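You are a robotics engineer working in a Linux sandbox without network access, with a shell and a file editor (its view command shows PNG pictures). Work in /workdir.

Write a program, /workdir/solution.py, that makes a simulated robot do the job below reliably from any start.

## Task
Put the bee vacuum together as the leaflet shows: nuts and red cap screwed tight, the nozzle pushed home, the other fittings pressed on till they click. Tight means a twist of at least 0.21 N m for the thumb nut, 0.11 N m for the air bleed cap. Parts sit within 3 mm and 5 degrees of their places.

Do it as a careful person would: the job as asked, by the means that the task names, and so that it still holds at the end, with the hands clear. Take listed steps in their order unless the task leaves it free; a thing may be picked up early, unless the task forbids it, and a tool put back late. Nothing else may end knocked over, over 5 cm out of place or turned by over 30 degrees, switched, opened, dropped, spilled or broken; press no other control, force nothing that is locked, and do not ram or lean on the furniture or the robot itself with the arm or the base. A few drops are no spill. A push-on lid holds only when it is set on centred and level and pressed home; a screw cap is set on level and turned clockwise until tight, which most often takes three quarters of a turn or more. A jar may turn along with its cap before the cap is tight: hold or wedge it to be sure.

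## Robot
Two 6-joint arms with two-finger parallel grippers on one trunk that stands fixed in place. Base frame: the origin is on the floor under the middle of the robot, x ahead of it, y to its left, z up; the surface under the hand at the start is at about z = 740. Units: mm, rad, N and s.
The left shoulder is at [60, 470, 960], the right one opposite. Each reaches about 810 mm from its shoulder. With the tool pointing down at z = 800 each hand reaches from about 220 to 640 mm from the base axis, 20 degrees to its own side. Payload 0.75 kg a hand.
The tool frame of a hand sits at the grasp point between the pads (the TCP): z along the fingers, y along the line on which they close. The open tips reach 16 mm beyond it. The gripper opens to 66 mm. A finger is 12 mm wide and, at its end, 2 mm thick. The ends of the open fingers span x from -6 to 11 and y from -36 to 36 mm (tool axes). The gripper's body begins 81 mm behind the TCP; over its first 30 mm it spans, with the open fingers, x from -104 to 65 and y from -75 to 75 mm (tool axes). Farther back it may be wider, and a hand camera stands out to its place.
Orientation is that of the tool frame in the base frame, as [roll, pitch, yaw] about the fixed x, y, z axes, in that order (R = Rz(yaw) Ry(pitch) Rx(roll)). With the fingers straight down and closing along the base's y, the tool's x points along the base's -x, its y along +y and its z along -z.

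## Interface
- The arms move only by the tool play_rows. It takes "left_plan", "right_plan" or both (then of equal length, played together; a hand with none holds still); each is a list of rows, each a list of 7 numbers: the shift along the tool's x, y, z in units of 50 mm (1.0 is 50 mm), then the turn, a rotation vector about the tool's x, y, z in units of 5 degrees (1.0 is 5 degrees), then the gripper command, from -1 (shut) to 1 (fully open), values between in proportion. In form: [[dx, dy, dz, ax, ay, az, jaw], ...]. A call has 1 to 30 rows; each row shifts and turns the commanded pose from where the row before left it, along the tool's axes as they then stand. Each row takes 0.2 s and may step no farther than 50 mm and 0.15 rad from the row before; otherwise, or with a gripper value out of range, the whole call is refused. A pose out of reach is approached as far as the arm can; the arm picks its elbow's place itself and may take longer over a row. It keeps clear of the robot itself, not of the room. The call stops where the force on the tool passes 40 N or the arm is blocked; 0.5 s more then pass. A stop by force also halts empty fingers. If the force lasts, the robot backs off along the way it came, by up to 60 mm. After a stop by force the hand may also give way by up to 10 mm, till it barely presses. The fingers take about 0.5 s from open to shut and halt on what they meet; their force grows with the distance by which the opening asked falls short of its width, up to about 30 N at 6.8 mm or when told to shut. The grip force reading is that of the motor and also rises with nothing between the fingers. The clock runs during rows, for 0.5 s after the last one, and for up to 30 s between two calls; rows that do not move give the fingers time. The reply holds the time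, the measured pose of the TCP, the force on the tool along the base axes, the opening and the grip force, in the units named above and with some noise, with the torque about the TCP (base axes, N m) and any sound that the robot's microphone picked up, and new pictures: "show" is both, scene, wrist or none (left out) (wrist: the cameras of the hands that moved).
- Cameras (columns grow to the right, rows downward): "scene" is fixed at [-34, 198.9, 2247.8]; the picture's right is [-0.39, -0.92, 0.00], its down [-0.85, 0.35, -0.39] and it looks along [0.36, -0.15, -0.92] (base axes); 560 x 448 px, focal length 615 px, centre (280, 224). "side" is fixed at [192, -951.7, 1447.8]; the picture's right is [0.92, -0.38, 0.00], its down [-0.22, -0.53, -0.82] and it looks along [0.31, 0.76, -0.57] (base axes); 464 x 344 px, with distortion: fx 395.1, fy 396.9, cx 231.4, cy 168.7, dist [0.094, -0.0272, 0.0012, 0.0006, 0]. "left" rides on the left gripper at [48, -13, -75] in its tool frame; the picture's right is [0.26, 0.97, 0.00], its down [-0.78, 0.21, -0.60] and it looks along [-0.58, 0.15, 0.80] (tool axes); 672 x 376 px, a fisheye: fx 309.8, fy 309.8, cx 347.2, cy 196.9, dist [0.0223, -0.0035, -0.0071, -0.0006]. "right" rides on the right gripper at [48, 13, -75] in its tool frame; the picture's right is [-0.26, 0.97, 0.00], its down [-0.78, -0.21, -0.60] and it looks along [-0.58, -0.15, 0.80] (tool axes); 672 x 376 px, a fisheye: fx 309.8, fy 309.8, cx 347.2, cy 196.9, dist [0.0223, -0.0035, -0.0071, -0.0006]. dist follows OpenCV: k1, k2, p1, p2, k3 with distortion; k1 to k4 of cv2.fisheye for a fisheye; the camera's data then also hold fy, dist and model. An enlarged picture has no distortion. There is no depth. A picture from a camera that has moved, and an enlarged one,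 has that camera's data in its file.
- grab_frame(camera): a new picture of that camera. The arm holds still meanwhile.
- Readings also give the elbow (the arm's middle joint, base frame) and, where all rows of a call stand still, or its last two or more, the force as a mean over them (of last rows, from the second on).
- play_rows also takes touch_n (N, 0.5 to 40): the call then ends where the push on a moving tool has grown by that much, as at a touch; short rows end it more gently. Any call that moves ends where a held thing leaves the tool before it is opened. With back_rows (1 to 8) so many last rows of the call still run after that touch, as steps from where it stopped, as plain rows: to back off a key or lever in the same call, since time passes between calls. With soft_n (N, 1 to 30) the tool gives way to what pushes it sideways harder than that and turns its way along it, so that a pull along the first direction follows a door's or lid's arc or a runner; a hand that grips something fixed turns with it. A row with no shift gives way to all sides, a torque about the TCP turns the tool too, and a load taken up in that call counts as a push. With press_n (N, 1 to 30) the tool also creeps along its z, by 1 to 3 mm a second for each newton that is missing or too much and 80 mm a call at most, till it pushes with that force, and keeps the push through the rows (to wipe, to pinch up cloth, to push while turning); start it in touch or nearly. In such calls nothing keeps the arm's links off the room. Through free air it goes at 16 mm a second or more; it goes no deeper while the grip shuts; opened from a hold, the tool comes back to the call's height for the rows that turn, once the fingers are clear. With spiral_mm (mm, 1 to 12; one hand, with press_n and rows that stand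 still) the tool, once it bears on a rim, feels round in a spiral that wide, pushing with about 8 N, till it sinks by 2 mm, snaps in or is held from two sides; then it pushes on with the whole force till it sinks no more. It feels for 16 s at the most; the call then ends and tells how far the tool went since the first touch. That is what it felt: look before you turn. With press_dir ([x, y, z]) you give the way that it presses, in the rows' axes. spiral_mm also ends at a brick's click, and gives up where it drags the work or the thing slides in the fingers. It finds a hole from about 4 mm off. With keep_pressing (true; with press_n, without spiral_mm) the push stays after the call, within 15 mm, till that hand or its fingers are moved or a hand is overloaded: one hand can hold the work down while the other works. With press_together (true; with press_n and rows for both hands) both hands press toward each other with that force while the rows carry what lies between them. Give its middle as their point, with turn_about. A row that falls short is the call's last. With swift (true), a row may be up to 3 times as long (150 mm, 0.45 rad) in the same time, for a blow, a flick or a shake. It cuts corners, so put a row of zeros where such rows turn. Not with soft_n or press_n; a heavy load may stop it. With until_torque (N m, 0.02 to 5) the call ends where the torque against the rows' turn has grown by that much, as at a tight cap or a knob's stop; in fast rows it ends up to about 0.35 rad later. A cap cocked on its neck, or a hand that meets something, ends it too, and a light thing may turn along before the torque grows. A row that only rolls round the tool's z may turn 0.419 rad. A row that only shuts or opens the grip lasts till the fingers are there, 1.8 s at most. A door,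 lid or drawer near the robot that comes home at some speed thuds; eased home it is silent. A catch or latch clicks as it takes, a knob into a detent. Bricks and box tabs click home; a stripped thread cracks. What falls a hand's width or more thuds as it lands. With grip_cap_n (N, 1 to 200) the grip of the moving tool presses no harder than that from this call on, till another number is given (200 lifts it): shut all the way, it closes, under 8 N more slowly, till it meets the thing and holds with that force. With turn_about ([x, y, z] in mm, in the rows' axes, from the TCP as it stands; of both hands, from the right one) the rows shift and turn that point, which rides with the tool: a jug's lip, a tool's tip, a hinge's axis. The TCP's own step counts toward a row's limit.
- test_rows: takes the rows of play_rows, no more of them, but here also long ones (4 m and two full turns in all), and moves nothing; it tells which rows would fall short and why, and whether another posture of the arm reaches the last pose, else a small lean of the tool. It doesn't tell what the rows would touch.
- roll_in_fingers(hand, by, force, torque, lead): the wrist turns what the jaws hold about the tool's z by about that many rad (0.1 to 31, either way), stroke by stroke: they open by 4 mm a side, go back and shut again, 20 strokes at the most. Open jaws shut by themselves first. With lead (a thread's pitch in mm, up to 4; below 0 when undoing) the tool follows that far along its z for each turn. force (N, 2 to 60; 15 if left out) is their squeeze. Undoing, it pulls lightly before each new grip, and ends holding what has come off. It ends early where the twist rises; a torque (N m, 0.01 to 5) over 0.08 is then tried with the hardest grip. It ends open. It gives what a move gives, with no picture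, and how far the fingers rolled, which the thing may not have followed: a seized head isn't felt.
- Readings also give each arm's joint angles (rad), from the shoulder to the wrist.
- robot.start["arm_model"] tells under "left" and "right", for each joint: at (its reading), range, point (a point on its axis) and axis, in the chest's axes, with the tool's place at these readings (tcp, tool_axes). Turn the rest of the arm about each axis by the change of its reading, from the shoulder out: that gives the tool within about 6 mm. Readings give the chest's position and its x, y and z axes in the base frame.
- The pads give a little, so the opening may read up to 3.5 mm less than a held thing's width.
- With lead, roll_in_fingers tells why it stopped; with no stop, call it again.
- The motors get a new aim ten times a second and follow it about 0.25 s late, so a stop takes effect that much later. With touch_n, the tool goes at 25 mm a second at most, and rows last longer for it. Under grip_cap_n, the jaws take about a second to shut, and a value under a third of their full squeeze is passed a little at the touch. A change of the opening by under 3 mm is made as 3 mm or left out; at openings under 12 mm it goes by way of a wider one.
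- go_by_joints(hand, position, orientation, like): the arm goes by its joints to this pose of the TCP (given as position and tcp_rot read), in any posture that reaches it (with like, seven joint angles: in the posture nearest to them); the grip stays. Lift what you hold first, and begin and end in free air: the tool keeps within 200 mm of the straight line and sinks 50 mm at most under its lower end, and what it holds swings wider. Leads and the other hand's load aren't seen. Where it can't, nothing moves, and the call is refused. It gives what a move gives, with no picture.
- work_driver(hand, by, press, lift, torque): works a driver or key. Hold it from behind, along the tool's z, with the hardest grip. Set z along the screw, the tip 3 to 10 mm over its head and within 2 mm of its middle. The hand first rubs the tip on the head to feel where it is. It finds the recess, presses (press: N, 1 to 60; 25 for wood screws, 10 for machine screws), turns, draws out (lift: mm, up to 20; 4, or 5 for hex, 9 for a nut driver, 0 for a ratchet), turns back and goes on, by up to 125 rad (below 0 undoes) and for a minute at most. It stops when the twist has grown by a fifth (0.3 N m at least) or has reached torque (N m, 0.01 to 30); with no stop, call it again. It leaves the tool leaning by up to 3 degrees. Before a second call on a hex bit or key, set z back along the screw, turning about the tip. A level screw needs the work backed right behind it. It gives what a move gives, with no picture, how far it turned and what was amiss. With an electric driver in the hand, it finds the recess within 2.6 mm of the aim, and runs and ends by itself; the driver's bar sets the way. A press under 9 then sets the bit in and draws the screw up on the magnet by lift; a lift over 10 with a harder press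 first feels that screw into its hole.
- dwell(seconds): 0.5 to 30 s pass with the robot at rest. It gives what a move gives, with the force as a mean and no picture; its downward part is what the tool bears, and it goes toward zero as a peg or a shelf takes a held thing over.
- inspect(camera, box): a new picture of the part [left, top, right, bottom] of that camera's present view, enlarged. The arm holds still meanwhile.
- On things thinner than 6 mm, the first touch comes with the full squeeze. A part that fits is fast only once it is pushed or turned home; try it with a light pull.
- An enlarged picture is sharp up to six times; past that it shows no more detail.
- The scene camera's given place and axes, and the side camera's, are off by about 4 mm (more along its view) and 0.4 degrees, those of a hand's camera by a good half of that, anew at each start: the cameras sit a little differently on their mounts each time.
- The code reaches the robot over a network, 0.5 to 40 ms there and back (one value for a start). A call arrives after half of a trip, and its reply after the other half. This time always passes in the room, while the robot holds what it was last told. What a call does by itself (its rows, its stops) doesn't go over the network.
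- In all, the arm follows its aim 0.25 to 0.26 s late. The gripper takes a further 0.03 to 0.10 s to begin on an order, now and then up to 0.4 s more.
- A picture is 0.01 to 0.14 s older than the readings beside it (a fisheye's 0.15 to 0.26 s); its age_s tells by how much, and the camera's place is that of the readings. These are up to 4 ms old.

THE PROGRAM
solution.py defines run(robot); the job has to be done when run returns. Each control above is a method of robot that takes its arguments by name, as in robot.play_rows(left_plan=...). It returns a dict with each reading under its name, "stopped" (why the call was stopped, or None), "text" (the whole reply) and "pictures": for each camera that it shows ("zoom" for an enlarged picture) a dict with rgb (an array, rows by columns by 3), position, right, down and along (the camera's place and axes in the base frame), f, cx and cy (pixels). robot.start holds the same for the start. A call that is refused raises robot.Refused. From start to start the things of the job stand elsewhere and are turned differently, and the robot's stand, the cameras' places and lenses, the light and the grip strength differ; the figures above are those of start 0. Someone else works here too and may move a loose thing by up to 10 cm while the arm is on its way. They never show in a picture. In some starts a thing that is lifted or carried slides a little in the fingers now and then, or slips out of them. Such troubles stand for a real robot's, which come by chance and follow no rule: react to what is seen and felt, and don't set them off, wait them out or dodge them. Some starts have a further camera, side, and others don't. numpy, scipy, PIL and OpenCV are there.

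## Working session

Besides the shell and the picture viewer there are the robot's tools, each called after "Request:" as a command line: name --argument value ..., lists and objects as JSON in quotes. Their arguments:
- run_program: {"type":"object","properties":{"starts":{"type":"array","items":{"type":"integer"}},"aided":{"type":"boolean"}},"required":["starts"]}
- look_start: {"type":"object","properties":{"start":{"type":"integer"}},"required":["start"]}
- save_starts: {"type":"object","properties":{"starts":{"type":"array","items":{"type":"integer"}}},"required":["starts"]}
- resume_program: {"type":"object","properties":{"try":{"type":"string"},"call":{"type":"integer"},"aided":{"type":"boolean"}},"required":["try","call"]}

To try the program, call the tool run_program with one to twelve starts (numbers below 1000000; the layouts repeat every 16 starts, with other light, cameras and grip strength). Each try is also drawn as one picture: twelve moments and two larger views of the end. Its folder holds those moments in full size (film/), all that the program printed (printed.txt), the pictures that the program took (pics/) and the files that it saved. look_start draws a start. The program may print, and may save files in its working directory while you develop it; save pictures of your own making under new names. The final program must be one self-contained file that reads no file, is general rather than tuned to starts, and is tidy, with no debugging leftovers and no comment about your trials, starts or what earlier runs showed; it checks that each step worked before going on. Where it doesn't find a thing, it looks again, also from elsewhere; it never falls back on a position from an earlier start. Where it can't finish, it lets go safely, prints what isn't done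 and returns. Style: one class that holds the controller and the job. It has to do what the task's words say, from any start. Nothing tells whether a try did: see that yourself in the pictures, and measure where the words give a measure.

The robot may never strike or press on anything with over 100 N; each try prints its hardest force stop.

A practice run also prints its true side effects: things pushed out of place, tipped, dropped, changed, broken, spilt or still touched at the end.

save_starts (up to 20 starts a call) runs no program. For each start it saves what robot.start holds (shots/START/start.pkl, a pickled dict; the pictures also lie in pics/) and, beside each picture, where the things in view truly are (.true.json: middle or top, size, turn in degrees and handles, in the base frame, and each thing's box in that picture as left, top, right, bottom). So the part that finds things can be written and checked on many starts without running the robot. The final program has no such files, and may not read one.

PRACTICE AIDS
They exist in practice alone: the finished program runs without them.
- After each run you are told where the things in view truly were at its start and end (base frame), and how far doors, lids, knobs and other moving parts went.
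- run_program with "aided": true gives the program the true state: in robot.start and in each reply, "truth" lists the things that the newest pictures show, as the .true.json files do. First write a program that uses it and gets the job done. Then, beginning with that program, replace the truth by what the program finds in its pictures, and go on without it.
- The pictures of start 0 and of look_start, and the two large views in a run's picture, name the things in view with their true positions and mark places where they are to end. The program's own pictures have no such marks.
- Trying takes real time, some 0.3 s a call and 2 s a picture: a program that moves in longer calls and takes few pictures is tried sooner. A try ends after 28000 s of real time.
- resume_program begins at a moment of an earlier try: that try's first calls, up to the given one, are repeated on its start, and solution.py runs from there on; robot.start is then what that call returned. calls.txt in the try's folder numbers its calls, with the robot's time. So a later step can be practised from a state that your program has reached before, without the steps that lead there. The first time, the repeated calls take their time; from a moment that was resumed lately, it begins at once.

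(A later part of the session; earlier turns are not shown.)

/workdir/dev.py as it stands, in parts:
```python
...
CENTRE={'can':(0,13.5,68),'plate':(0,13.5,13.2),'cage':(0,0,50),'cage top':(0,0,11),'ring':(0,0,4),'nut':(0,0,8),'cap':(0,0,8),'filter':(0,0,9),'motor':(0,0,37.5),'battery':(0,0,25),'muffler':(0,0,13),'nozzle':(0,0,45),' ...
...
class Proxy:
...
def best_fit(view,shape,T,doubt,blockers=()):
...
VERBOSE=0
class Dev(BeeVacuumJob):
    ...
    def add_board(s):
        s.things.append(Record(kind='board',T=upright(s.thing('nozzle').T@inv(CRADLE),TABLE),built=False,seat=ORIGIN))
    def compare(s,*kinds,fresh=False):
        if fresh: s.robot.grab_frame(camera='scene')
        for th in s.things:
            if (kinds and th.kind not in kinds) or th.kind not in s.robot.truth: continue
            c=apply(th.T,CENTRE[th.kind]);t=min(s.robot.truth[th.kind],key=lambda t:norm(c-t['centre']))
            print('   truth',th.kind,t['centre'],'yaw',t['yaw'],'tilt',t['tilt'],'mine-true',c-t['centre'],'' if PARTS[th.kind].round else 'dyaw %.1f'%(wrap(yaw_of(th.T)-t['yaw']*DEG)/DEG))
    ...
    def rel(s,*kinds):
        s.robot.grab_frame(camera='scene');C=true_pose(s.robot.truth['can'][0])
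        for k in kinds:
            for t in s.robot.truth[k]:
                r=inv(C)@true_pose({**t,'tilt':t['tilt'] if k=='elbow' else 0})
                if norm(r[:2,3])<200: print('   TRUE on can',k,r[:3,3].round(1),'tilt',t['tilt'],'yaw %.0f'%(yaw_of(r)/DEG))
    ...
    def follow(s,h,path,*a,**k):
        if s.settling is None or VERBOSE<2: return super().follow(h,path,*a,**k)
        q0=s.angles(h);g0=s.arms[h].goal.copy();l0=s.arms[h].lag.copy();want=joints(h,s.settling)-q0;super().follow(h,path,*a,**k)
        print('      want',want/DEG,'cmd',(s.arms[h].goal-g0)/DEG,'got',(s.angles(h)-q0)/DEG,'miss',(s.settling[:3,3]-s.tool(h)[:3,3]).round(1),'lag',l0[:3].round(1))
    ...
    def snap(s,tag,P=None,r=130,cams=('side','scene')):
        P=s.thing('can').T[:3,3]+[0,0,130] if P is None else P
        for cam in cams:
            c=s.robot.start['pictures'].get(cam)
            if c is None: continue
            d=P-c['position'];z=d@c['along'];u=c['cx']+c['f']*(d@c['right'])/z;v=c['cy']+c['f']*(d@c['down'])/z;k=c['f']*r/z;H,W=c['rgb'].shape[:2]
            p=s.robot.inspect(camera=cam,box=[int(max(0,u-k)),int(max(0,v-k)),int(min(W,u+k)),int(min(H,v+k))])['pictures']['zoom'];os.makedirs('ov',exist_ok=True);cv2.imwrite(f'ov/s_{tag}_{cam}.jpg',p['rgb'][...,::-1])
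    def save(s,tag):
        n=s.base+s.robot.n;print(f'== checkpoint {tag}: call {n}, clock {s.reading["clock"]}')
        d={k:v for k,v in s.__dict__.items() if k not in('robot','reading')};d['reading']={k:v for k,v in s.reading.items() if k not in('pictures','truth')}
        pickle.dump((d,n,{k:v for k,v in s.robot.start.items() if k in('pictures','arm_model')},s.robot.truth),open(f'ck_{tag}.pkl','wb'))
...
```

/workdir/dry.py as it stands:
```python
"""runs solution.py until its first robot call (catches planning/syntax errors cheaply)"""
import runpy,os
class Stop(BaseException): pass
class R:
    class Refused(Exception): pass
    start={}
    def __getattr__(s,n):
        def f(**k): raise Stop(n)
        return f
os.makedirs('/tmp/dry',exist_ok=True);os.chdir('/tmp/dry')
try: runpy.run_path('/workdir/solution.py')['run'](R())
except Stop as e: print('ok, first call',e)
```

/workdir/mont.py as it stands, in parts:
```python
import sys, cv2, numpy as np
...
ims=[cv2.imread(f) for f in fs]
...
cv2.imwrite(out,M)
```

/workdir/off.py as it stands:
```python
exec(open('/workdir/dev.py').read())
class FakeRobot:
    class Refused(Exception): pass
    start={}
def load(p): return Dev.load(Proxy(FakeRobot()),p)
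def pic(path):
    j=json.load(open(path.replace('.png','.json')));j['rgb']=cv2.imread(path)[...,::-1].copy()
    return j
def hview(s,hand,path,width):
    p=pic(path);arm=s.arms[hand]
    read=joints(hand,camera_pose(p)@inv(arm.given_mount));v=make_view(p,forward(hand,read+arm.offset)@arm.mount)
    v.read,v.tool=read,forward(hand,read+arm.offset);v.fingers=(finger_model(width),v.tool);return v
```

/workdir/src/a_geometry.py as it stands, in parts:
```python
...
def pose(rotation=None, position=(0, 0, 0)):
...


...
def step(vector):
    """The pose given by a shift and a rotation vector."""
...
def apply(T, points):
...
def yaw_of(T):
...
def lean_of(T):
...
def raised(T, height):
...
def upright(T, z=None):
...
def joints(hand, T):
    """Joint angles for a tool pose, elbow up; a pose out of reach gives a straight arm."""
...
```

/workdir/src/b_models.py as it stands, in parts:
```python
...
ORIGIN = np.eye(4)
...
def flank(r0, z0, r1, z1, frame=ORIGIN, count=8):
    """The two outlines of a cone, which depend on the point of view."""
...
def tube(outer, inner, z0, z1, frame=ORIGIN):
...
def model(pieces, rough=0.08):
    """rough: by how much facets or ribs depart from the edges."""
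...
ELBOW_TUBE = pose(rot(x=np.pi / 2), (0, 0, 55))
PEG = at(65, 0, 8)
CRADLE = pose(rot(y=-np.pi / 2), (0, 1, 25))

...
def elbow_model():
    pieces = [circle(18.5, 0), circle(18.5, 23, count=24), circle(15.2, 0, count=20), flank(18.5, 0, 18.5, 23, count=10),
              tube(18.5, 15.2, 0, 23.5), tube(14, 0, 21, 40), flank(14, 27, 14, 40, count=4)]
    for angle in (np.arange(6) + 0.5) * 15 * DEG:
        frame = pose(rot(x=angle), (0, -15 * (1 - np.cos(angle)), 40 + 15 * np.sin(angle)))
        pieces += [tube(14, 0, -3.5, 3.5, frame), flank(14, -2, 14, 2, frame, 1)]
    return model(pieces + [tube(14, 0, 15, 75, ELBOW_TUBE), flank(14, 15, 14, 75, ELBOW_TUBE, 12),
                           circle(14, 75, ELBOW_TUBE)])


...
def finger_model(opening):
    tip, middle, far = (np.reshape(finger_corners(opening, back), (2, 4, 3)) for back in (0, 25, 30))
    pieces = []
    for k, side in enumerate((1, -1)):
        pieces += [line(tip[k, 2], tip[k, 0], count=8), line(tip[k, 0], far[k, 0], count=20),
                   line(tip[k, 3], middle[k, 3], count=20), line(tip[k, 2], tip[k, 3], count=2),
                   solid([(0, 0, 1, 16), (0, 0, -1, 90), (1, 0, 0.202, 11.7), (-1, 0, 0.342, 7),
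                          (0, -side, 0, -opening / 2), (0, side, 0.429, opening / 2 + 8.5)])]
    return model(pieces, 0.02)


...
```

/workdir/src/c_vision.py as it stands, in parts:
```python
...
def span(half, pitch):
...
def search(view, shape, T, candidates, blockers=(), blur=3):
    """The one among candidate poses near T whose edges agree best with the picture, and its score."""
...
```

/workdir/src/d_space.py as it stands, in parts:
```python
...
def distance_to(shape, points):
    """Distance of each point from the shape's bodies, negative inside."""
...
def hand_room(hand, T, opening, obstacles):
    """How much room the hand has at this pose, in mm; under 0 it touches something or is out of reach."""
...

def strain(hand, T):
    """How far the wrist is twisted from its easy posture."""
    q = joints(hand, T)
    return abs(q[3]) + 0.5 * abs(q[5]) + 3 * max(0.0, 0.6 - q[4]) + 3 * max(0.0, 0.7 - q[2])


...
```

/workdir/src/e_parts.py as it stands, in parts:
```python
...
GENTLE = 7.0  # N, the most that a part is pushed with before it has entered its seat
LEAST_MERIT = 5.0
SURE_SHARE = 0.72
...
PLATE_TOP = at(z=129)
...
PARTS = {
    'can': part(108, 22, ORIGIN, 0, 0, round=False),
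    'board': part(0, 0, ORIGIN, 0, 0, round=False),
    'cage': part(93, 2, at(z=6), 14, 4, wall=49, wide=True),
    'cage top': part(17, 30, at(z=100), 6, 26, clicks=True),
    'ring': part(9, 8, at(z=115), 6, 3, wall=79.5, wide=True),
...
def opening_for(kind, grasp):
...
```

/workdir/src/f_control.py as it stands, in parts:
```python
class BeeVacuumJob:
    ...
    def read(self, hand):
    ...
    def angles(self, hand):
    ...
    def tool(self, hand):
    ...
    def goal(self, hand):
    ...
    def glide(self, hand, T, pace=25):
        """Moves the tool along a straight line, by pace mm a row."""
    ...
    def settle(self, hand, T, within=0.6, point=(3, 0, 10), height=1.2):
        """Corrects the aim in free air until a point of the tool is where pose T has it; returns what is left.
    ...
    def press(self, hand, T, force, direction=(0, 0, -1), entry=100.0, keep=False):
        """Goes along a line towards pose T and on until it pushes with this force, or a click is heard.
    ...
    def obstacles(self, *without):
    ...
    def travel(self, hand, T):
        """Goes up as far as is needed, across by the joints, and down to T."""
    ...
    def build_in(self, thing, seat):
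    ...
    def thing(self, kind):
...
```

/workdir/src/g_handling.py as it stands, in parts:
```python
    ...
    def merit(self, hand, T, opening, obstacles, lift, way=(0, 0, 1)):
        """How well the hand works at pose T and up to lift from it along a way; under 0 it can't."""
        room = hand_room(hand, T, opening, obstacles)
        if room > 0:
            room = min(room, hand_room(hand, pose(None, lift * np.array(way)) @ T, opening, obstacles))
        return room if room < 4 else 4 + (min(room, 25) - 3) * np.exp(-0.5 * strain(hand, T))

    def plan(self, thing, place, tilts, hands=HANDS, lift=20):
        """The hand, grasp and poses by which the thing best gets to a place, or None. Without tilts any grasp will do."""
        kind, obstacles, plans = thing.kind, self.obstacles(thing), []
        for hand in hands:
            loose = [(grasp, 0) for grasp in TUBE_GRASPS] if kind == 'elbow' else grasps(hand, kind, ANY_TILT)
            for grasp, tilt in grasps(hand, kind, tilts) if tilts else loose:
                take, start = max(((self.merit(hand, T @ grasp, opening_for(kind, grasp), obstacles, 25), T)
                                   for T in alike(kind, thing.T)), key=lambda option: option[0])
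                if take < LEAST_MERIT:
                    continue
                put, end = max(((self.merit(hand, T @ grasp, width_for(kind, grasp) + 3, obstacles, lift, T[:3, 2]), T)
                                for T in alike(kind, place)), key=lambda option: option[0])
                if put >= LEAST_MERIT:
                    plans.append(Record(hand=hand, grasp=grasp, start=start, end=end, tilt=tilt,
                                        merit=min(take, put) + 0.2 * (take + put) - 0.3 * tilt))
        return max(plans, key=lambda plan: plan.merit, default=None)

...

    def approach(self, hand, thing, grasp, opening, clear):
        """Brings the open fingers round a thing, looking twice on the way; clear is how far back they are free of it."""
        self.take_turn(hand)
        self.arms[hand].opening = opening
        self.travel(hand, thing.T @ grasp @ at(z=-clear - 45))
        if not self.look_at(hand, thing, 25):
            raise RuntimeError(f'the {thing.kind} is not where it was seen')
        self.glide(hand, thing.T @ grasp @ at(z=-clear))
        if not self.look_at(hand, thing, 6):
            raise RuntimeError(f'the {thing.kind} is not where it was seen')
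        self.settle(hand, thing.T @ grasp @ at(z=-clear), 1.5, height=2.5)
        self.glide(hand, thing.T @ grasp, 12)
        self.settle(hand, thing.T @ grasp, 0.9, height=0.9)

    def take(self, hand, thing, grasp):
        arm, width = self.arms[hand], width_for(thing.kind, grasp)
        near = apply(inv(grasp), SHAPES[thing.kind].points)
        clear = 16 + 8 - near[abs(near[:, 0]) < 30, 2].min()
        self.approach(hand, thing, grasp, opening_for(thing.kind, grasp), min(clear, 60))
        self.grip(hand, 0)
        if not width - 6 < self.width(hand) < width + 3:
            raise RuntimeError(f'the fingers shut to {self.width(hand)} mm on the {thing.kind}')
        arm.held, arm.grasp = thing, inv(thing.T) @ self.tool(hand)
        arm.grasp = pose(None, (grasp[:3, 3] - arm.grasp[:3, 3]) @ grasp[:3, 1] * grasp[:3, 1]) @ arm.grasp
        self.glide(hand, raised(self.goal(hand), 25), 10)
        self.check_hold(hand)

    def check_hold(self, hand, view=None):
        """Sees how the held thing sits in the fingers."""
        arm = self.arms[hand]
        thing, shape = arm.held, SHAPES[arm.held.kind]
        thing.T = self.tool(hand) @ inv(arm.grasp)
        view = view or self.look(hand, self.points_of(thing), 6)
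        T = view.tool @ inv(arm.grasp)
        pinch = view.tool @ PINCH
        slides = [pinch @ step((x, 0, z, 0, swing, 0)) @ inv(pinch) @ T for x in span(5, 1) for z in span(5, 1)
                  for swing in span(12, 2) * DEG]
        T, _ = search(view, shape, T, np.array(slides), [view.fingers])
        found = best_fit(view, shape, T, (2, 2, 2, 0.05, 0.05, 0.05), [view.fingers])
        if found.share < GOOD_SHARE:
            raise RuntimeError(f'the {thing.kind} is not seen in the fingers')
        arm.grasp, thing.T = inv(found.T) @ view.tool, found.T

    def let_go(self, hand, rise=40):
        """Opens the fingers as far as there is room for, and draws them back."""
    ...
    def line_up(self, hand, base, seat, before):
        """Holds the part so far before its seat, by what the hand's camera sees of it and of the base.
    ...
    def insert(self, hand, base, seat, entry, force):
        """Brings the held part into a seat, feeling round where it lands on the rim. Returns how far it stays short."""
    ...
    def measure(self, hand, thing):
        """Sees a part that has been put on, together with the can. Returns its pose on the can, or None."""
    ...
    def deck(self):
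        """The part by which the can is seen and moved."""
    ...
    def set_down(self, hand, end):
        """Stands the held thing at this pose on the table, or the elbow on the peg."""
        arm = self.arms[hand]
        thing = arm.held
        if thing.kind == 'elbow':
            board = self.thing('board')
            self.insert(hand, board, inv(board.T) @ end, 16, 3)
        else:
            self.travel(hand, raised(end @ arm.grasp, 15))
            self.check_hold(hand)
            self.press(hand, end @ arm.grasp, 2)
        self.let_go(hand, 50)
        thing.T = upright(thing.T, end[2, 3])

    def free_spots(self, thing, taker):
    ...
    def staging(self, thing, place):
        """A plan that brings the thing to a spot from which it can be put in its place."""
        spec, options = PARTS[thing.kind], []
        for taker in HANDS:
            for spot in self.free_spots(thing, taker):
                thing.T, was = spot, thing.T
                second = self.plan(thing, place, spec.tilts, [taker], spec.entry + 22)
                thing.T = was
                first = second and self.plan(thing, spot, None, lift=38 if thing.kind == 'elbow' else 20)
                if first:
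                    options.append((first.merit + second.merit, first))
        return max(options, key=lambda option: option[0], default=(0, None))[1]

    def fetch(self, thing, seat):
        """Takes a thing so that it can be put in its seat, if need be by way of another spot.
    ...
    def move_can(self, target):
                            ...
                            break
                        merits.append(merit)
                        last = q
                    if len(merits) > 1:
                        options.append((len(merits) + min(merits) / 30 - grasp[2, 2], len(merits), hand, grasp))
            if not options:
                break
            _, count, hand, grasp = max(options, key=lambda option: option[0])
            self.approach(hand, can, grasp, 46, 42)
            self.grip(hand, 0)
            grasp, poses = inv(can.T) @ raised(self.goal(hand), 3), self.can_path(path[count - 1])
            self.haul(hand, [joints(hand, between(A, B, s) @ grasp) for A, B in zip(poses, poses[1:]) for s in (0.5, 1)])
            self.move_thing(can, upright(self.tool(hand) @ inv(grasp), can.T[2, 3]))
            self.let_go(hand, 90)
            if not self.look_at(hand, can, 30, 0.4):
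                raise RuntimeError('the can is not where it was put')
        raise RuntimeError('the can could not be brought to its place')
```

View /workdir/v/a.png

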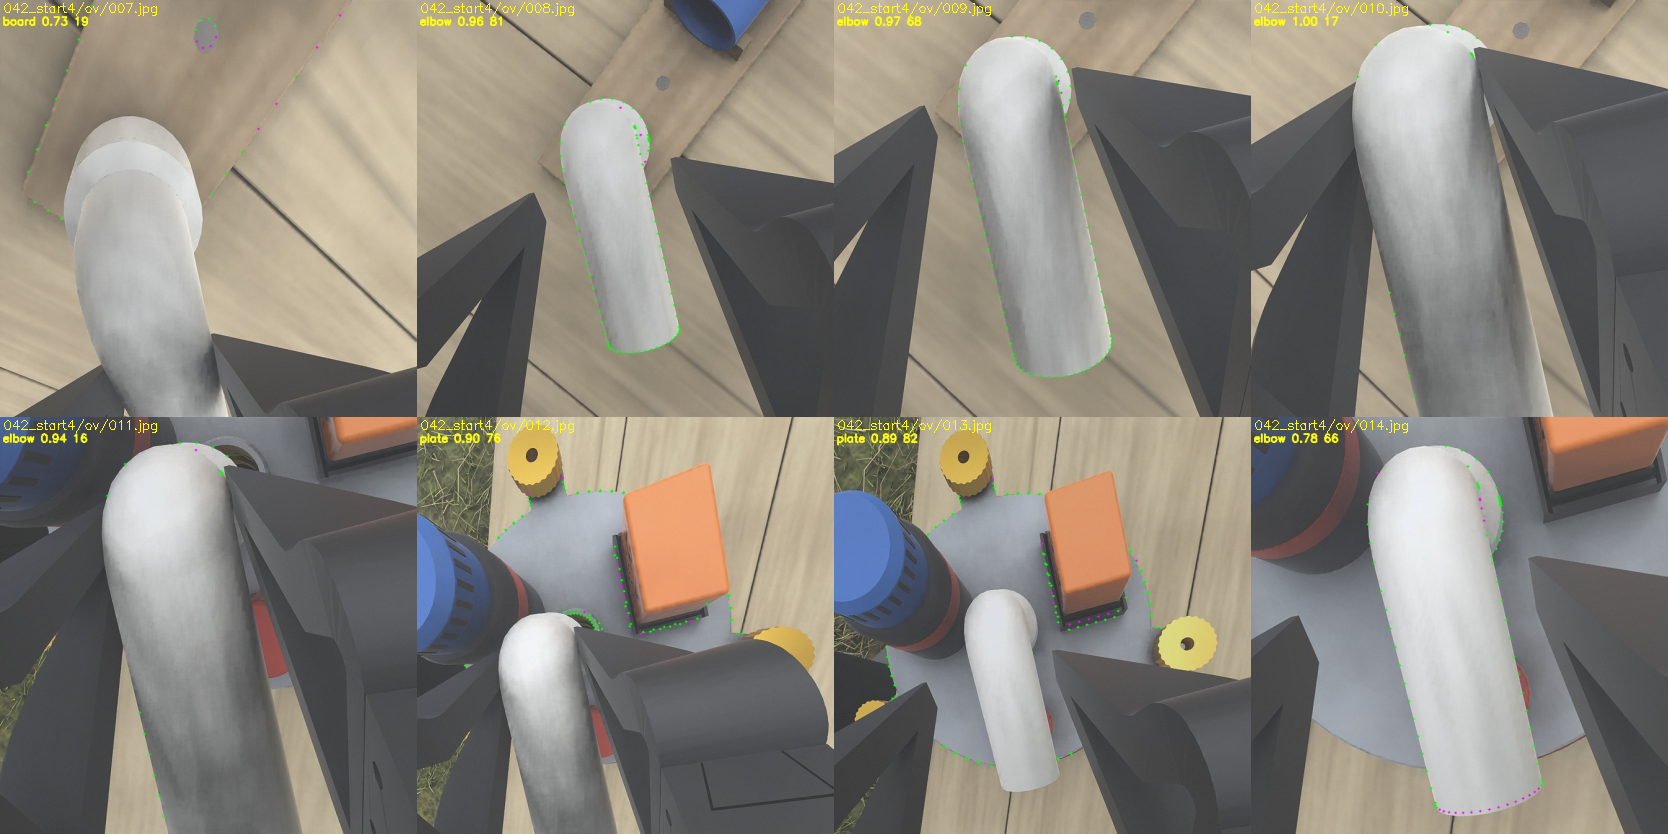

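```bash
cd /workdir && python3 - <<'E'
def sub(f,a,b):
    s=open(f).read();assert s.count(a)==1,(f,a,s.count(a));open(f,'w').write(s.replace(a,b))
sub('src/b_models.py',"(0, -side, 0, -opening / 2), (0, side","(0, -side, -0.06, -opening / 2 - 1.7), (0, side")
sub('src/b_models.py','''    for angle in (np.arange(6) + 0.5) * 15 * DEG:
        frame = pose(rot(x=angle), (0, -15 * (1 - np.cos(angle)), 40 + 15 * np.sin(angle)))
        pieces += [tube(14, 0, -3.5, 3.5, frame), flank(14, -2, 14, 2, frame, 1)]
    return model(pieces + [tube(14, 0, 15, 75, ELBOW_TUBE), flank(14, 15, 14, 75, ELBOW_TUBE, 12),''','''    for k, angle in enumerate((np.arange(18) + 0.5) * 5 * DEG):
        frame = pose(rot(x=angle), (0, -15 * (1 - np.cos(angle)), 40 + 15 * np.sin(angle)))
        pieces += [flank(14, -2, 14, 2, frame, 1)] + [tube(13.8, 0, -3, 3, frame)] * (k % 3 == 1)
    return model(pieces + [tube(14, 0, 15, 75, ELBOW_TUBE), flank(14, 15, 14, 75, ELBOW_TUBE, 24),''')
sub('src/g_handling.py','''        pinch = view.tool @ PINCH
        slides = [pinch @ step((x, 0, z, 0, swing, 0)) @ inv(pinch) @ T for x in span(5, 1) for z in span(5, 1)
                  for swing in span(12, 2) * DEG]
        T, _ = search(view, shape, T, np.array(slides), [view.fingers])
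        found = best_fit(view, shape, T, (2, 2, 2, 0.05, 0.05, 0.05), [view.fingers])
''','''        doubt = (2, 2, 2, 0.05, 0.05, 0.05)
        found = best_fit(view, shape, T, doubt, [view.fingers])
        if found.share < 0.85:
            pinch = view.tool @ PINCH
            slides = [pinch @ step((x, 0, z, 0, swing, 0)) @ inv(pinch) @ T for x in span(6, 1) for z in span(6, 1)
                      for swing in span(14, 2) * DEG]
            slid = best_fit(view, shape, search(view, shape, T, np.array(slides), [view.fingers])[0], doubt, [view.fingers])
            found = slid if slid.share > found.share + 0.05 else found
''')
E
grep -n "" runs/042_start4/calls.txt | sed -n '980,1010p' | awk '{printf "%s %s %s; ", $1,$2,$4}'; cat > t2.py <<'E'
exec(open('/workdir/off.py').read())
s=load('/workdir/runs/042_start4/ck_elbow_held.pkl');el=s.thing('elbow');a=s.arms['right']
print(s.angles('right'),a.bias/DEG, a.goal+a.offset)
T=raised(s.goal('right'),-25)
for c in(0,20,40,60,105): print(joints('right',T@at(z=-c)))
E
python3 t2.py
```

```text
980:980 1515.3 play_rows; 981:981 1518.0 play_rows; 982:982 1523.2 play_rows; 983:983 1523.2 inspect; 984:984 1525.5 play_rows; 985:985 1525.5 inspect; 986:986 1526.3 play_rows; 987:987 1527.0 play_rows; 988:988 1527.8 play_rows; 989:989 1528.5 play_rows; 990:990 1529.3 play_rows; 991:991 1530.0 play_rows; 992:992 1530.7 play_rows; 993:993 1531.5 play_rows; 994:994 1532.3 play_rows; 995:995 1533.0 play_rows; 996:996 1534.9 play_rows; 997:997 1535.6 play_rows; 998:998 1536.3 play_rows; 999:999 1537.0 play_rows; 1000:1000 1537.8 play_rows; 1001:1001 1538.6 play_rows; 1002:1002 1539.3 play_rows; 1003:1003 1540.0 play_rows; 1004:1004 1540.7 play_rows; 1005:1005 1541.4 play_rows; 1006:1006 1542.3 play_rows; 1007:1007 1543.7 play_rows; 1008:1008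 1546.0 play_rows; 1009:1009 1546.0 inspect; 1010:1010 1552.7 play_rows; [ 0.08  1.15  0.59 -0.5   1.87 -0.86] [-0.24 -1.78  0.51 -0.08 -0.26 -0.19] [ 0.08  1.17  0.58 -0.5   1.87 -0.85]
[ 0.08  1.22  0.58 -0.49  1.83 -0.83]
[ 0.09  1.29  0.38 -0.51  1.95 -0.88]
[ 0.11  1.36  0.2  -0.53  2.06 -0.93]
[ 0.12  1.33  0.2  -0.53  2.09 -0.93]
[ 0.15  1.28  0.2  -0.53  2.15 -0.93]
```

```bash
cd /workdir && python3 - <<'E'
def sub(f,a,b):
    s=open(f).read();assert s.count(a)==1,(f,a,s.count(a));open(f,'w').write(s.replace(a,b))
sub('src/g_handling.py','''        room = hand_room(hand, T, opening, obstacles)
        if room > 0:
            room = min(room, hand_room(hand, pose(None, lift * np.array(way)) @ T, opening, obstacles))
''','''        room = hand_room(hand, T, opening, obstacles)
        for other in (pose(None, lift * np.array(way)) @ T, T @ at(z=-45)):
            if room > 0:
                room = min(room, hand_room(hand, other, opening, obstacles))
''')
sub('dev.py',"    def compare(s","""    def held_truth(s,h,tag=''):
        th=s.arms[h].held;s.robot.grab_frame(camera=h);t=s.robot.truth[th.kind][0];T=s.tool(h)@inv(s.arms[h].grasp)
        print('   held',tag,'true',t['centre'],t['yaw'],t['tilt'],'mine',apply(T,CENTRE[th.kind]).round(1),'%.1f %.1f'%(yaw_of(T)/DEG,lean_of(T)/DEG))
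    def compare(s""")
E
cat > solution.py <<'E'
exec(open('/workdir/dev.py').read())
def run(robot):
    global VERBOSE
    s=Dev.load(Proxy(robot),'/workdir/runs/040_start4/ck_looked.pkl');VERBOSE=0
    can=s.thing('can');el=s.thing('elbow');nz=s.thing('nozzle');nz.T=pose(rot(y=-np.pi/2),(500,-531.5,764.3));s.add_board()
    h,seat=s.fetch(el,PARTS['elbow'].seat);s.held_truth(h,'lifted');a=s.arms[h];VERBOSE=1
    s.travel(h,can.T@seat@at(z=42)@a.grasp);place=s.line_up(h,s.deck(),seat,23);s.held_truth(h,'over');s.save('elbow_over')
    print('short',s.press(h,place@a.grasp,28,entry=20,keep=True));s.held_truth(h,'pressed');s.rel('elbow');s.snap('e',r=90);s.follow(h,[s.angles(h)]*2)
    s.let_go(h,70);r=s.measure(h,el);s.build_in(el,seat if r is None else r);print('yaw',yaw_of(el.seat)/DEG);s.rel('elbow');s.save('elbow')
E
time python3 dry.py
```

```text
ok, first call play_rows
real	0m1.602s
user	0m1.703s
sys	0m0.064s
```

Request:
resume_program --try "040_start4" --call 940 --aided true

```text
start 4: the program crashed; ended at 1544 s after 66 calls; force stops 0; side effects: none; picture: runs/043_start4/film.png
truly, at the start (base frame, mm): vacuum can middle [392.0, -127.0, 808.0], turned -173.0 degrees; mesh catch cage middle [659.0, 71.0, 790.0], turned -175.0 degrees; seal ring middle [392.0, 157.0, 744.0], turned -83.0 degrees; vacuum top plate middle [388.0, -362.0, 753.0], turned -87.0 degrees; fan filter middle [411.0, 303.0, 749.0], turned 109.0 degrees; suction nozzle middle [450.0, -534.0, 765.0], turned -90.0 degrees; catch cage top middle [570.0, 236.0, 751.0], turned -72.0 degrees; thumb nut middle [527.0, 50.0, 748.0], turned 92.0 degrees; thumb nut middle [456.0, 396.0, 748.0], turned -51.0 degrees; thumb nut middle [268.0, 64.0, 748.0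], turned -101.0 degrees; air bleed cap middle [554.0, 350.0, 748.0], turned -16.0 degrees; fan motor middle [684.0, -578.0, 777.0], turned 127.0 degrees; exhaust muffler middle [356.0, -574.0, 753.0], turned -10.0 degrees; battery pack middle [583.0, -134.0, 765.0], turned -6.0 degrees; inlet elbow middle [524.0, -667.0, 761.0], turned 33.0 degrees
truly, at the end (base frame, mm): vacuum can middle [395.0, 82.0, 808.0], turned 21.0 degrees; seal ring middle [401.0, 69.0, 859.0], turned 97.0 degrees; vacuum top plate middle [395.0, 83.0, 876.0], turned 21.0 degrees; suction nozzle middle [450.0, -534.0, 765.0], turned -90.0 degrees; thumb nut middle [365.0, 161.0, 877.0], turned 171.0 degrees; thumb nut middle [325.0, 5.0, 877.0], turned -80.0 degrees; thumb nut middle [497.0, 71.0, 877.0], turned 156.0 degrees; air bleed cap middle [420.0, 16.0, 877.0], turned 114.0 degrees; fan motor middle [350.0, 77.0, 907.0], turned -160.0 degrees; exhaust muffler middle [350.0, 77.0, 947.0], turned -84.0 degrees; battery pack middle [438.0, 106.0, 895.0], turned -160.0 degrees; inlet elbow middle [581.0, -511.0, 781.0], turned 140.0 degrees; bee vacuum leaflet middle [818.0, -306.0, 873.0], turned -92.0 degrees
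 take elbow right at [ 500.39 -626.91] tilt 22 clock 1470.8
   width 26.8 grasp off [-1.19 -0.01  0.68  0.03 -0.14 -0.  ]
 take elbow right at [ 563.85 -532.25] tilt 32 clock 1518.2
Traceback (most recent call last):
  File "solution.py", line 6, in run
    h,seat=s.fetch(el,PARTS['elbow'].seat);s.held_truth(h,'lifted');a=s.arms[h];VERBOSE=1
           ~~~~~~~^^^^^^^^^^^^^^^^^^^^^^^^
  File "/workdir/job.py", line 1261, in fetch
  File "<string>", line 81, in take
  File "/workdir/job.py", line 1087, in take
RuntimeError: the fingers shut to 0.0 mm on the elbow
```

```bash
cd /workdir && tail -22 runs/043_start4/calls.txt | awk '{printf "%s %s %s; ", $1,$2,$4}'; ls runs/043_start4/ov runs/043_start4/film; python3 mont.py v/a.png 4 0.7 $(ls runs/043_start4/ov/*.jpg | tail -2) $(ls runs/043_start4/film/* | tail -4)
```

```text
985 1526.8 play_rows; 986 1527.5 play_rows; 987 1528.2 play_rows; 988 1529.0 play_rows; 989 1529.7 play_rows; 990 1530.4 play_rows; 991 1531.1 play_rows; 992 1531.8 play_rows; 993 1532.6 play_rows; 994 1533.3 play_rows; 995 1535.2 play_rows; 996 1535.9 play_rows; 997 1536.6 play_rows; 998 1537.3 play_rows; 999 1538.1 play_rows; 1000 1538.8 play_rows; 1001 1539.5 play_rows; 1002 1540.3 play_rows; 1003 1541.0 play_rows; 1004 1541.8 play_rows; 1005 1542.6 play_rows; 1006 1543.9 play_rows; runs/043_start4/film:
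00_1465s.png
01_1465s.png
02_1465s.png
03_1542s.png
04_1542s.png
05_1542s.png
06_1542s.png
07_1542s.png
08_1542s.png
09_1544s.png
10_1544s.png
11_1544s.png

runs/043_start4/ov:
000.jpg
001.jpg
002.jpg
003.jpg
004.jpg
005.jpg
006.jpg
007.jpg
008.jpg
009.jpg
```

View /workdir/v/a.png

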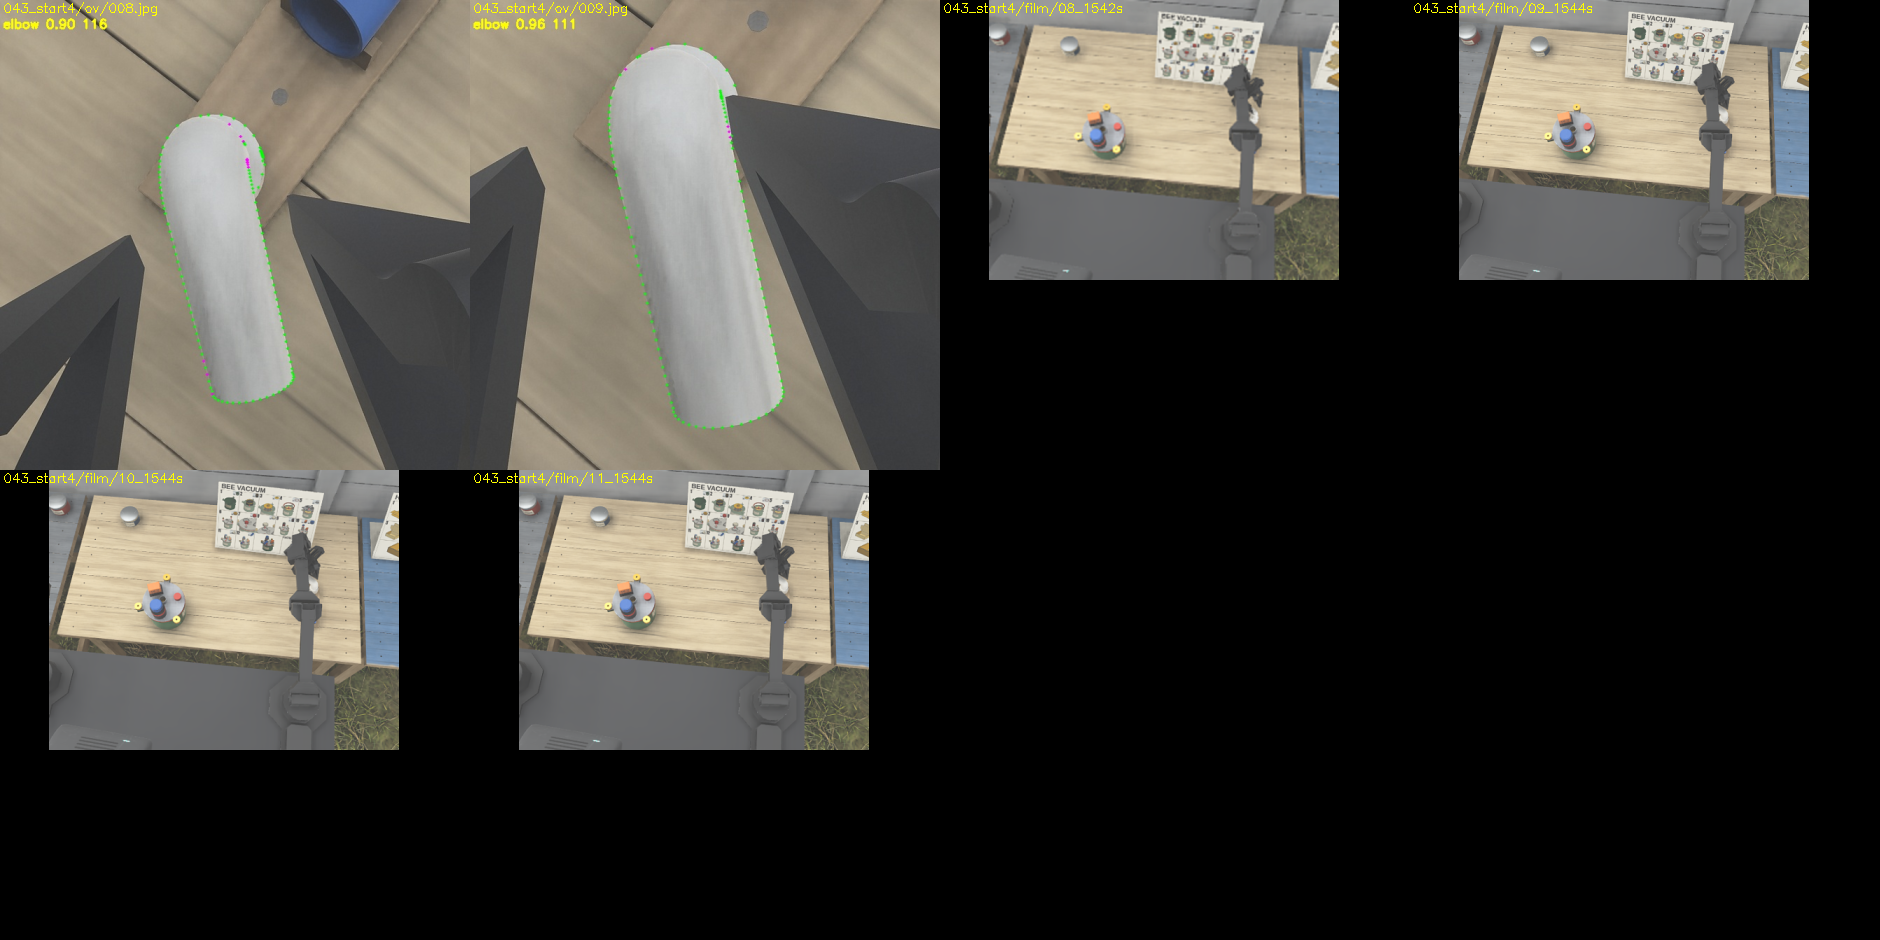

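```bash
cd /workdir && python3 - <<'E'
def sub(f,a,b):
    s=open(f).read();assert s.count(a)==1,(f,a,s.count(a));open(f,'w').write(s.replace(a,b))
sub('src/g_handling.py','''        room = hand_room(hand, T, opening, obstacles)
        for other in (pose(None, lift * np.array(way)) @ T, T @ at(z=-45)):
            if room > 0:
                room = min(room, hand_room(hand, other, opening, obstacles))
        return room if room < 4 else 4 + (min(room, 25) - 3) * np.exp(-0.5 * strain(hand, T))
''','''        poses, room = (T, pose(None, lift * np.array(way)) @ T, T @ at(z=-45)), 25.0
        for P in poses:
            room = min(room, hand_room(hand, P, opening, obstacles))
            if room < 4:
                return room
        return 4 + (room - 3) * np.exp(-0.5 * max(strain(hand, P) for P in poses))
''')
sub('src/d_space.py',"3 * max(0.0, 0.7 - q[2])","5 * max(0.0, 0.75 - q[2])")
sub('src/g_handling.py',"merit=min(take, put) + 0.2 * (take + put) - 0.3 * tilt))","merit=np.log((take - 4) * (put - 4)) - 0.03 * tilt))")
sub('src/g_handling.py','''                thing.T, was = spot, thing.T
''','''                thing.T, was = spot @ (LEAN_ON_PEG if thing.kind == 'elbow' else ORIGIN), thing.T
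''')
sub('src/g_handling.py','''        thing.T = upright(thing.T, end[2, 3])
''','''        thing.T = upright(thing.T, end[2, 3]) @ (LEAN_ON_PEG if thing.kind == 'elbow' else ORIGIN)
''')
sub('src/b_models.py',"CRADLE =","LEAN_ON_PEG = pose(rot(x=7 * DEG))\nCRADLE =")
sub('src/g_handling.py','''            raise RuntimeError(f'the {thing.kind} is not where it was seen')
        self.glide(hand, thing.T @ grasp @ at(z=-clear))
''','''            raise RuntimeError(f'the {thing.kind} is not where it was seen')
        if self.merit(hand, thing.T @ grasp, opening, self.obstacles(thing), 20) < 1:
            raise RuntimeError(f'the {thing.kind} cannot be taken as planned')
        self.glide(hand, thing.T @ grasp @ at(z=-clear))
''')
sub('src/g_handling.py','''        self.settle(hand, thing.T @ grasp, 0.9, height=0.9)
''','''        if self.settle(hand, thing.T @ grasp, 0.9, height=0.9) > 3:
            raise RuntimeError(f'the fingers do not get round the {thing.kind}')
''')
sub('src/e_parts.py',"LEAST_MERIT = 5.0","LEAST_MERIT = 4.5")
E
cat > t2.py <<'E'
exec(open('/workdir/off.py').read())
s=load('/workdir/runs/040_start4/ck_looked.pkl');can=s.thing('can');el=s.thing('elbow');nz=s.thing('nozzle');nz.T=pose(rot(y=-np.pi/2),(500,-531.5,764.3));s.add_board()
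p=s.staging(el,can.T@PLATE_TOP);print(p.merit,yaw_of(p.end)/DEG,joints('right',p.start@p.grasp),joints('right',p.end@p.grasp))
el.T=p.end@LEAN_ON_PEG;p=s.plan(el,can.T@PLATE_TOP,PARTS['elbow'].tilts,HANDS,42);print(p.merit,p.tilt,joints('right',p.start@p.grasp),joints('right',p.end@p.grasp))
E
python3 t2.py
```

```text
5.255190366083684 160.0 [-0.44  0.84  1.17  0.07  1.23  0.53] [-0.28  0.72  1.41  0.61  1.06 -1.82]
2.6545988311920032 40 [ 0.16  1.09  0.91 -0.7   1.61 -0.92] [0.82 0.9  0.81 0.67 1.18 1.85]
```

Request:
resume_program --try "040_start4" --call 940 --aided true

```text
start 4: the program ran to its end; ended at 1563 s after 78 calls; force stops 0; side effects: none; picture: runs/044_start4/film.png
truly, at the start (base frame, mm): vacuum can middle [392.0, -127.0, 808.0], turned -173.0 degrees; mesh catch cage middle [659.0, 71.0, 790.0], turned -175.0 degrees; seal ring middle [392.0, 157.0, 744.0], turned -83.0 degrees; vacuum top plate middle [388.0, -362.0, 753.0], turned -87.0 degrees; fan filter middle [411.0, 303.0, 749.0], turned 109.0 degrees; suction nozzle middle [450.0, -534.0, 765.0], turned -90.0 degrees; catch cage top middle [570.0, 236.0, 751.0], turned -72.0 degrees; thumb nut middle [527.0, 50.0, 748.0], turned 92.0 degrees; thumb nut middle [456.0, 396.0, 748.0], turned -51.0 degrees; thumb nut middle [268.0, 64.0, 748.0], turned -101.0 degrees; air bleed cap middle [554.0, 350.0, 748.0], turned -16.0 degrees; fan motor middle [684.0, -578.0, 777.0], turned 127.0 degrees; exhaust muffler middle [356.0, -574.0, 753.0], turned -10.0 degrees; battery pack middle [583.0, -134.0, 765.0], turned -6.0 degrees; inlet elbow middle [524.0, -667.0, 761.0], turned 33.0 degrees
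truly, at the end (base frame, mm): vacuum can middle [395.0, 81.0, 808.0], turned 21.0 degrees; seal ring middle [401.0, 69.0, 859.0], turned 97.0 degrees; vacuum top plate middle [395.0, 82.0, 876.0], turned 21.0 degrees; suction nozzle middle [450.0, -534.0, 765.0], turned -90.0 degrees; thumb nut middle [365.0, 161.0, 877.0], turned 171.0 degrees; thumb nut middle [325.0, 5.0, 877.0], turned -80.0 degrees; thumb nut middle [497.0, 70.0, 877.0], turned 156.0 degrees; air bleed cap middle [420.0, 16.0, 877.0], turned 114.0 degrees; fan motor middle [350.0, 77.0, 907.0], turned -160.0 degrees; exhaust muffler middle [350.0, 77.0, 947.0], turned -84.0 degrees; battery pack middle [438.0, 106.0, 895.0], turned -160.0 degrees; inlet elbow middle [410.0, 43.0, 903.0], turned 20.0 degrees
 take elbow right at [ 500.39 -626.91] tilt 7 clock 1470.7
   width 26.8 grasp off [-0.99  0.1  -0.74  0.5   0.09  0.16]
 take elbow right at [ 563.81 -532.07] tilt 47 clock 1512.2
   width 26.6 grasp off [-1.23  0.56 -2.33  0.64  5.09 -3.06]
   held lifted true [571.0, -509.0, 807.0] 157.0 4 mine [ 575.6 -505.6  805.2] 156.9 3.7
    fit ov011 elbow 0.99 n77 [404.1  70.9 907. ] lean 1.7
    fit ov012 plate 0.84 n31 [403.1  73.5 859.7] lean 0.1
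    fit ov013 elbow 0.99 n76 [405.   70.5 887.3] lean 0.7
    fit ov014 plate 0.95 n39 [402.8  72.4 861.3] lean 0.0
    settle 5 left 0.28
   held over true [410.0, 42.0, 925.0] 21.0 0 mine [412.9  46.  923.9] 20.8 0.1
== checkpoint elbow_over: call 999, clock 1549.0
     press d -15.7 push 0 felt 1.4 side [-0.5  1.4] [-1. -1.]
     press d -8.6 push 0 felt 1.4 side [-0.4  1.2] [0. 0.]
     press d -4.8 push 0 felt 2.9 side [-0.4  1. ] [3. 4.]
     press d -2.6 push 0 felt 2.7 side [-0.5  1. ] [2. 4.]
     press d -1.6 push 0 felt 3.8 side [-0.7  0.8] [1. 3.]
     press d -1.5 push 0 felt 3.9 side [-0.5  0.8] [2. 3.]
     press d -1.3 push 8 felt 12.6 side [-0.5  0.6] [2. 4.]
     press d -1.4 push 16 felt 17.4 side [-0.4  0.6] [-1.  1.]
  [68 play_rows] heard: snap
     press d -0.4 push 24 felt 24.9 side [-0.6  1. ] [4. 6.]
short 0.43632145406024847
   held pressed true [410.0, 43.0, 903.0] 20.0 0 mine [412.2  46.9 901.7] 20.6 1.2
   TRUE on can elbow [  0.9   1.1 128.5] tilt 0 yaw -1
    fit ov015 plate 0.79 n78 [402.9  72.3 861.7] lean 0.2
    fit ov016 elbow 0.89 n125 [402.7  73.1 868.2] lean 1.0
   measured elbow (array([  0.08,   0.84, 129.5 ]), 'lean 1.0')
yaw -0.07861249079752745
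   TRUE on can elbow [  0.9   1.1 128.5] tilt 0 yaw -1
== checkpoint elbow: call 1018, clock 1562.5
```

```bash
cd /workdir
cat > solution.py <<'E'
exec(open('/workdir/dev.py').read())
def run(robot):
    global VERBOSE
    s=Dev.load(Proxy(robot),'/workdir/runs/044_start4/ck_elbow.pkl');VERBOSE=0
    can=s.thing('can');el=s.thing('elbow');nz=s.thing('nozzle');s.build_in(el,PLATE_TOP@at(yaw=yaw_of(el.seat)))
    h,seat=s.fetch(nz,el.seat@NOZZLE_SEAT);s.held_truth(h,'lifted');a=s.arms[h];VERBOSE=1
    s.travel(h,can.T@seat@at(z=47)@a.grasp);place=s.line_up(h,s.deck(),seat,28);s.held_truth(h,'over');s.rel('elbow');s.save('nozzle_over');s.snap('n0',r=110)
    print('short',s.press(h,place@a.grasp,10,-place[:3,2],25,keep=True));s.held_truth(h,'pressed');s.compare('can','elbow',fresh=True);s.snap('n1',r=110);s.follow(h,[s.angles(h)]*2)
    s.let_go(h,70);r=s.measure(h,nz);print(inv(el.seat@ELBOW_TUBE)@r);s.save('nozzle')
E
time python3 dry.py
```

```text
 take nozzle right at [ 500.  -531.5] tilt 0 clock 1562.5Traceback (most recent call last):
  File "/workdir/dry.py", line 11, in <module>
    try: runpy.run_path('/workdir/solution.py')['run'](R())
         ~~~~~~~~~~~~~~~~~~~~~~~~~~~~~~~~~~~~~~~~~~~~~^^^^^
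  File "/workdir/solution.py", line 6, in run
    h,seat=s.fetch(nz,el.seat@NOZZLE_SEAT);s.held_truth(h,'lifted');a=s.arms[h];VERBOSE=1
           ~~~~~~~^^^^^^^^^^^^^^^^^^^^^^^^
  File "/workdir/job.py", line 1266, in fetch
  File "<string>", line 81, in take
  File "/workdir/job.py", line 1088, in take
    return umr_minimum(a, axis, None, out, keepdims, initial, where)
ValueError: zero-size array to reduction operation minimum which has no identity

real	0m0.645s
user	0m0.706s
sys	0m0.081s
```

Request:
resume_program --try "044_start4" --call 1018 --aided true

```text
start 4: the program crashed; ended at 1563 s after 0 calls; force stops 0; side effects: none; picture: runs/045_start4/film.png
truly, at the start (base frame, mm): vacuum can middle [392.0, -127.0, 808.0], turned -173.0 degrees; mesh catch cage middle [659.0, 71.0, 790.0], turned -175.0 degrees; seal ring middle [392.0, 157.0, 744.0], turned -83.0 degrees; vacuum top plate middle [388.0, -362.0, 753.0], turned -87.0 degrees; fan filter middle [411.0, 303.0, 749.0], turned 109.0 degrees; suction nozzle middle [450.0, -534.0, 765.0], turned -90.0 degrees; catch cage top middle [570.0, 236.0, 751.0], turned -72.0 degrees; thumb nut middle [527.0, 50.0, 748.0], turned 92.0 degrees; thumb nut middle [456.0, 396.0, 748.0], turned -51.0 degrees; thumb nut middle [268.0, 64.0, 748.0], turned -101.0 degrees; air bleed cap middle [554.0, 350.0, 748.0], turned -16.0 degrees; fan motor middle [684.0, -578.0, 777.0], turned 127.0 degrees; exhaust muffler middle [356.0, -574.0, 753.0], turned -10.0 degrees; battery pack middle [583.0, -134.0, 765.0], turned -6.0 degrees; inlet elbow middle [524.0, -667.0, 761.0], turned 33.0 degrees
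truly, at the end (base frame, mm): vacuum can middle [395.0, 81.0, 808.0], turned 21.0 degrees; seal ring middle [401.0, 69.0, 859.0], turned 97.0 degrees; vacuum top plate middle [395.0, 82.0, 876.0], turned 21.0 degrees; suction nozzle middle [450.0, -534.0, 765.0], turned -90.0 degrees; thumb nut middle [365.0, 161.0, 877.0], turned 171.0 degrees; thumb nut middle [325.0, 5.0, 877.0], turned -80.0 degrees; thumb nut middle [497.0, 70.0, 877.0], turned 156.0 degrees; air bleed cap middle [420.0, 16.0, 877.0], turned 114.0 degrees; fan motor middle [350.0, 77.0, 907.0], turned -160.0 degrees; exhaust muffler middle [350.0, 77.0, 947.0], turned -84.0 degrees; battery pack middle [438.0, 106.0, 895.0], turned -160.0 degrees; inlet elbow middle [410.0, 43.0, 903.0], turned 20.0 degrees
 take nozzle right at [ 500.  -531.5] tilt 0 clock 1562.5
Traceback (most recent call last):
  File "solution.py", line 6, in run
    h,seat=s.fetch(nz,el.seat@NOZZLE_SEAT);s.held_truth(h,'lifted');a=s.arms[h];VERBOSE=1
           ~~~~~~~^^^^^^^^^^^^^^^^^^^^^^^^
  File "/workdir/job.py", line 1266, in fetch
  File "<string>", line 81, in take
  File "/workdir/job.py", line 1088, in take
ValueError: zero-size array to reduction operation minimum which has no identity
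```

```bash
cd /workdir && python3 - <<'E'
def sub(f,a,b):
    s=open(f).read();assert s.count(a)==1,(f,a,s.count(a));open(f,'w').write(s.replace(a,b))
sub('src/g_handling.py','''        near = apply(inv(grasp), SHAPES[thing.kind].points)
        clear = 16 + 8 - near[abs(near[:, 0]) < 30, 2].min()
        self.approach(hand, thing, grasp, opening_for(thing.kind, grasp), min(clear, 60))
''','''        self.approach(hand, thing, grasp, opening_for(thing.kind, grasp))
''')
sub('src/g_handling.py','''    def approach(self, hand, thing, grasp, opening, clear):
        """Brings the open fingers round a thing, looking twice on the way; clear is how far back they are free of it."""
''','''    def approach(self, hand, thing, grasp, opening):
        """Brings the open fingers round a thing, looking twice on the way."""
        clear = free_of(SHAPES[thing.kind], grasp, opening)
''')
sub('src/g_handling.py',"self.approach(hand, can, grasp, 46, 42)","self.approach(hand, can, grasp, 46)")
sub('src/d_space.py','''def strain(''','''def free_of(shape, grasp, opening):
    """How far the tool has to go back from a grasp until its tips are clear of the shape."""
    tips = [(x, y, 16) for x in (-2, 9) for y in np.linspace(-opening / 2, opening / 2, 15)]
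    return 8 + max((back for back in range(0, 60, 2) if distance_to(shape, apply(grasp @ at(z=-back), tips)).min() < 2), default=10)


def strain(''')
E
time python3 dry.py
```

```text
 take nozzle right at [ 500.  -531.5] tilt 0 clock 1562.5
ok, first call play_rows
real	0m0.646s
user	0m0.688s
sys	0m0.085s
```

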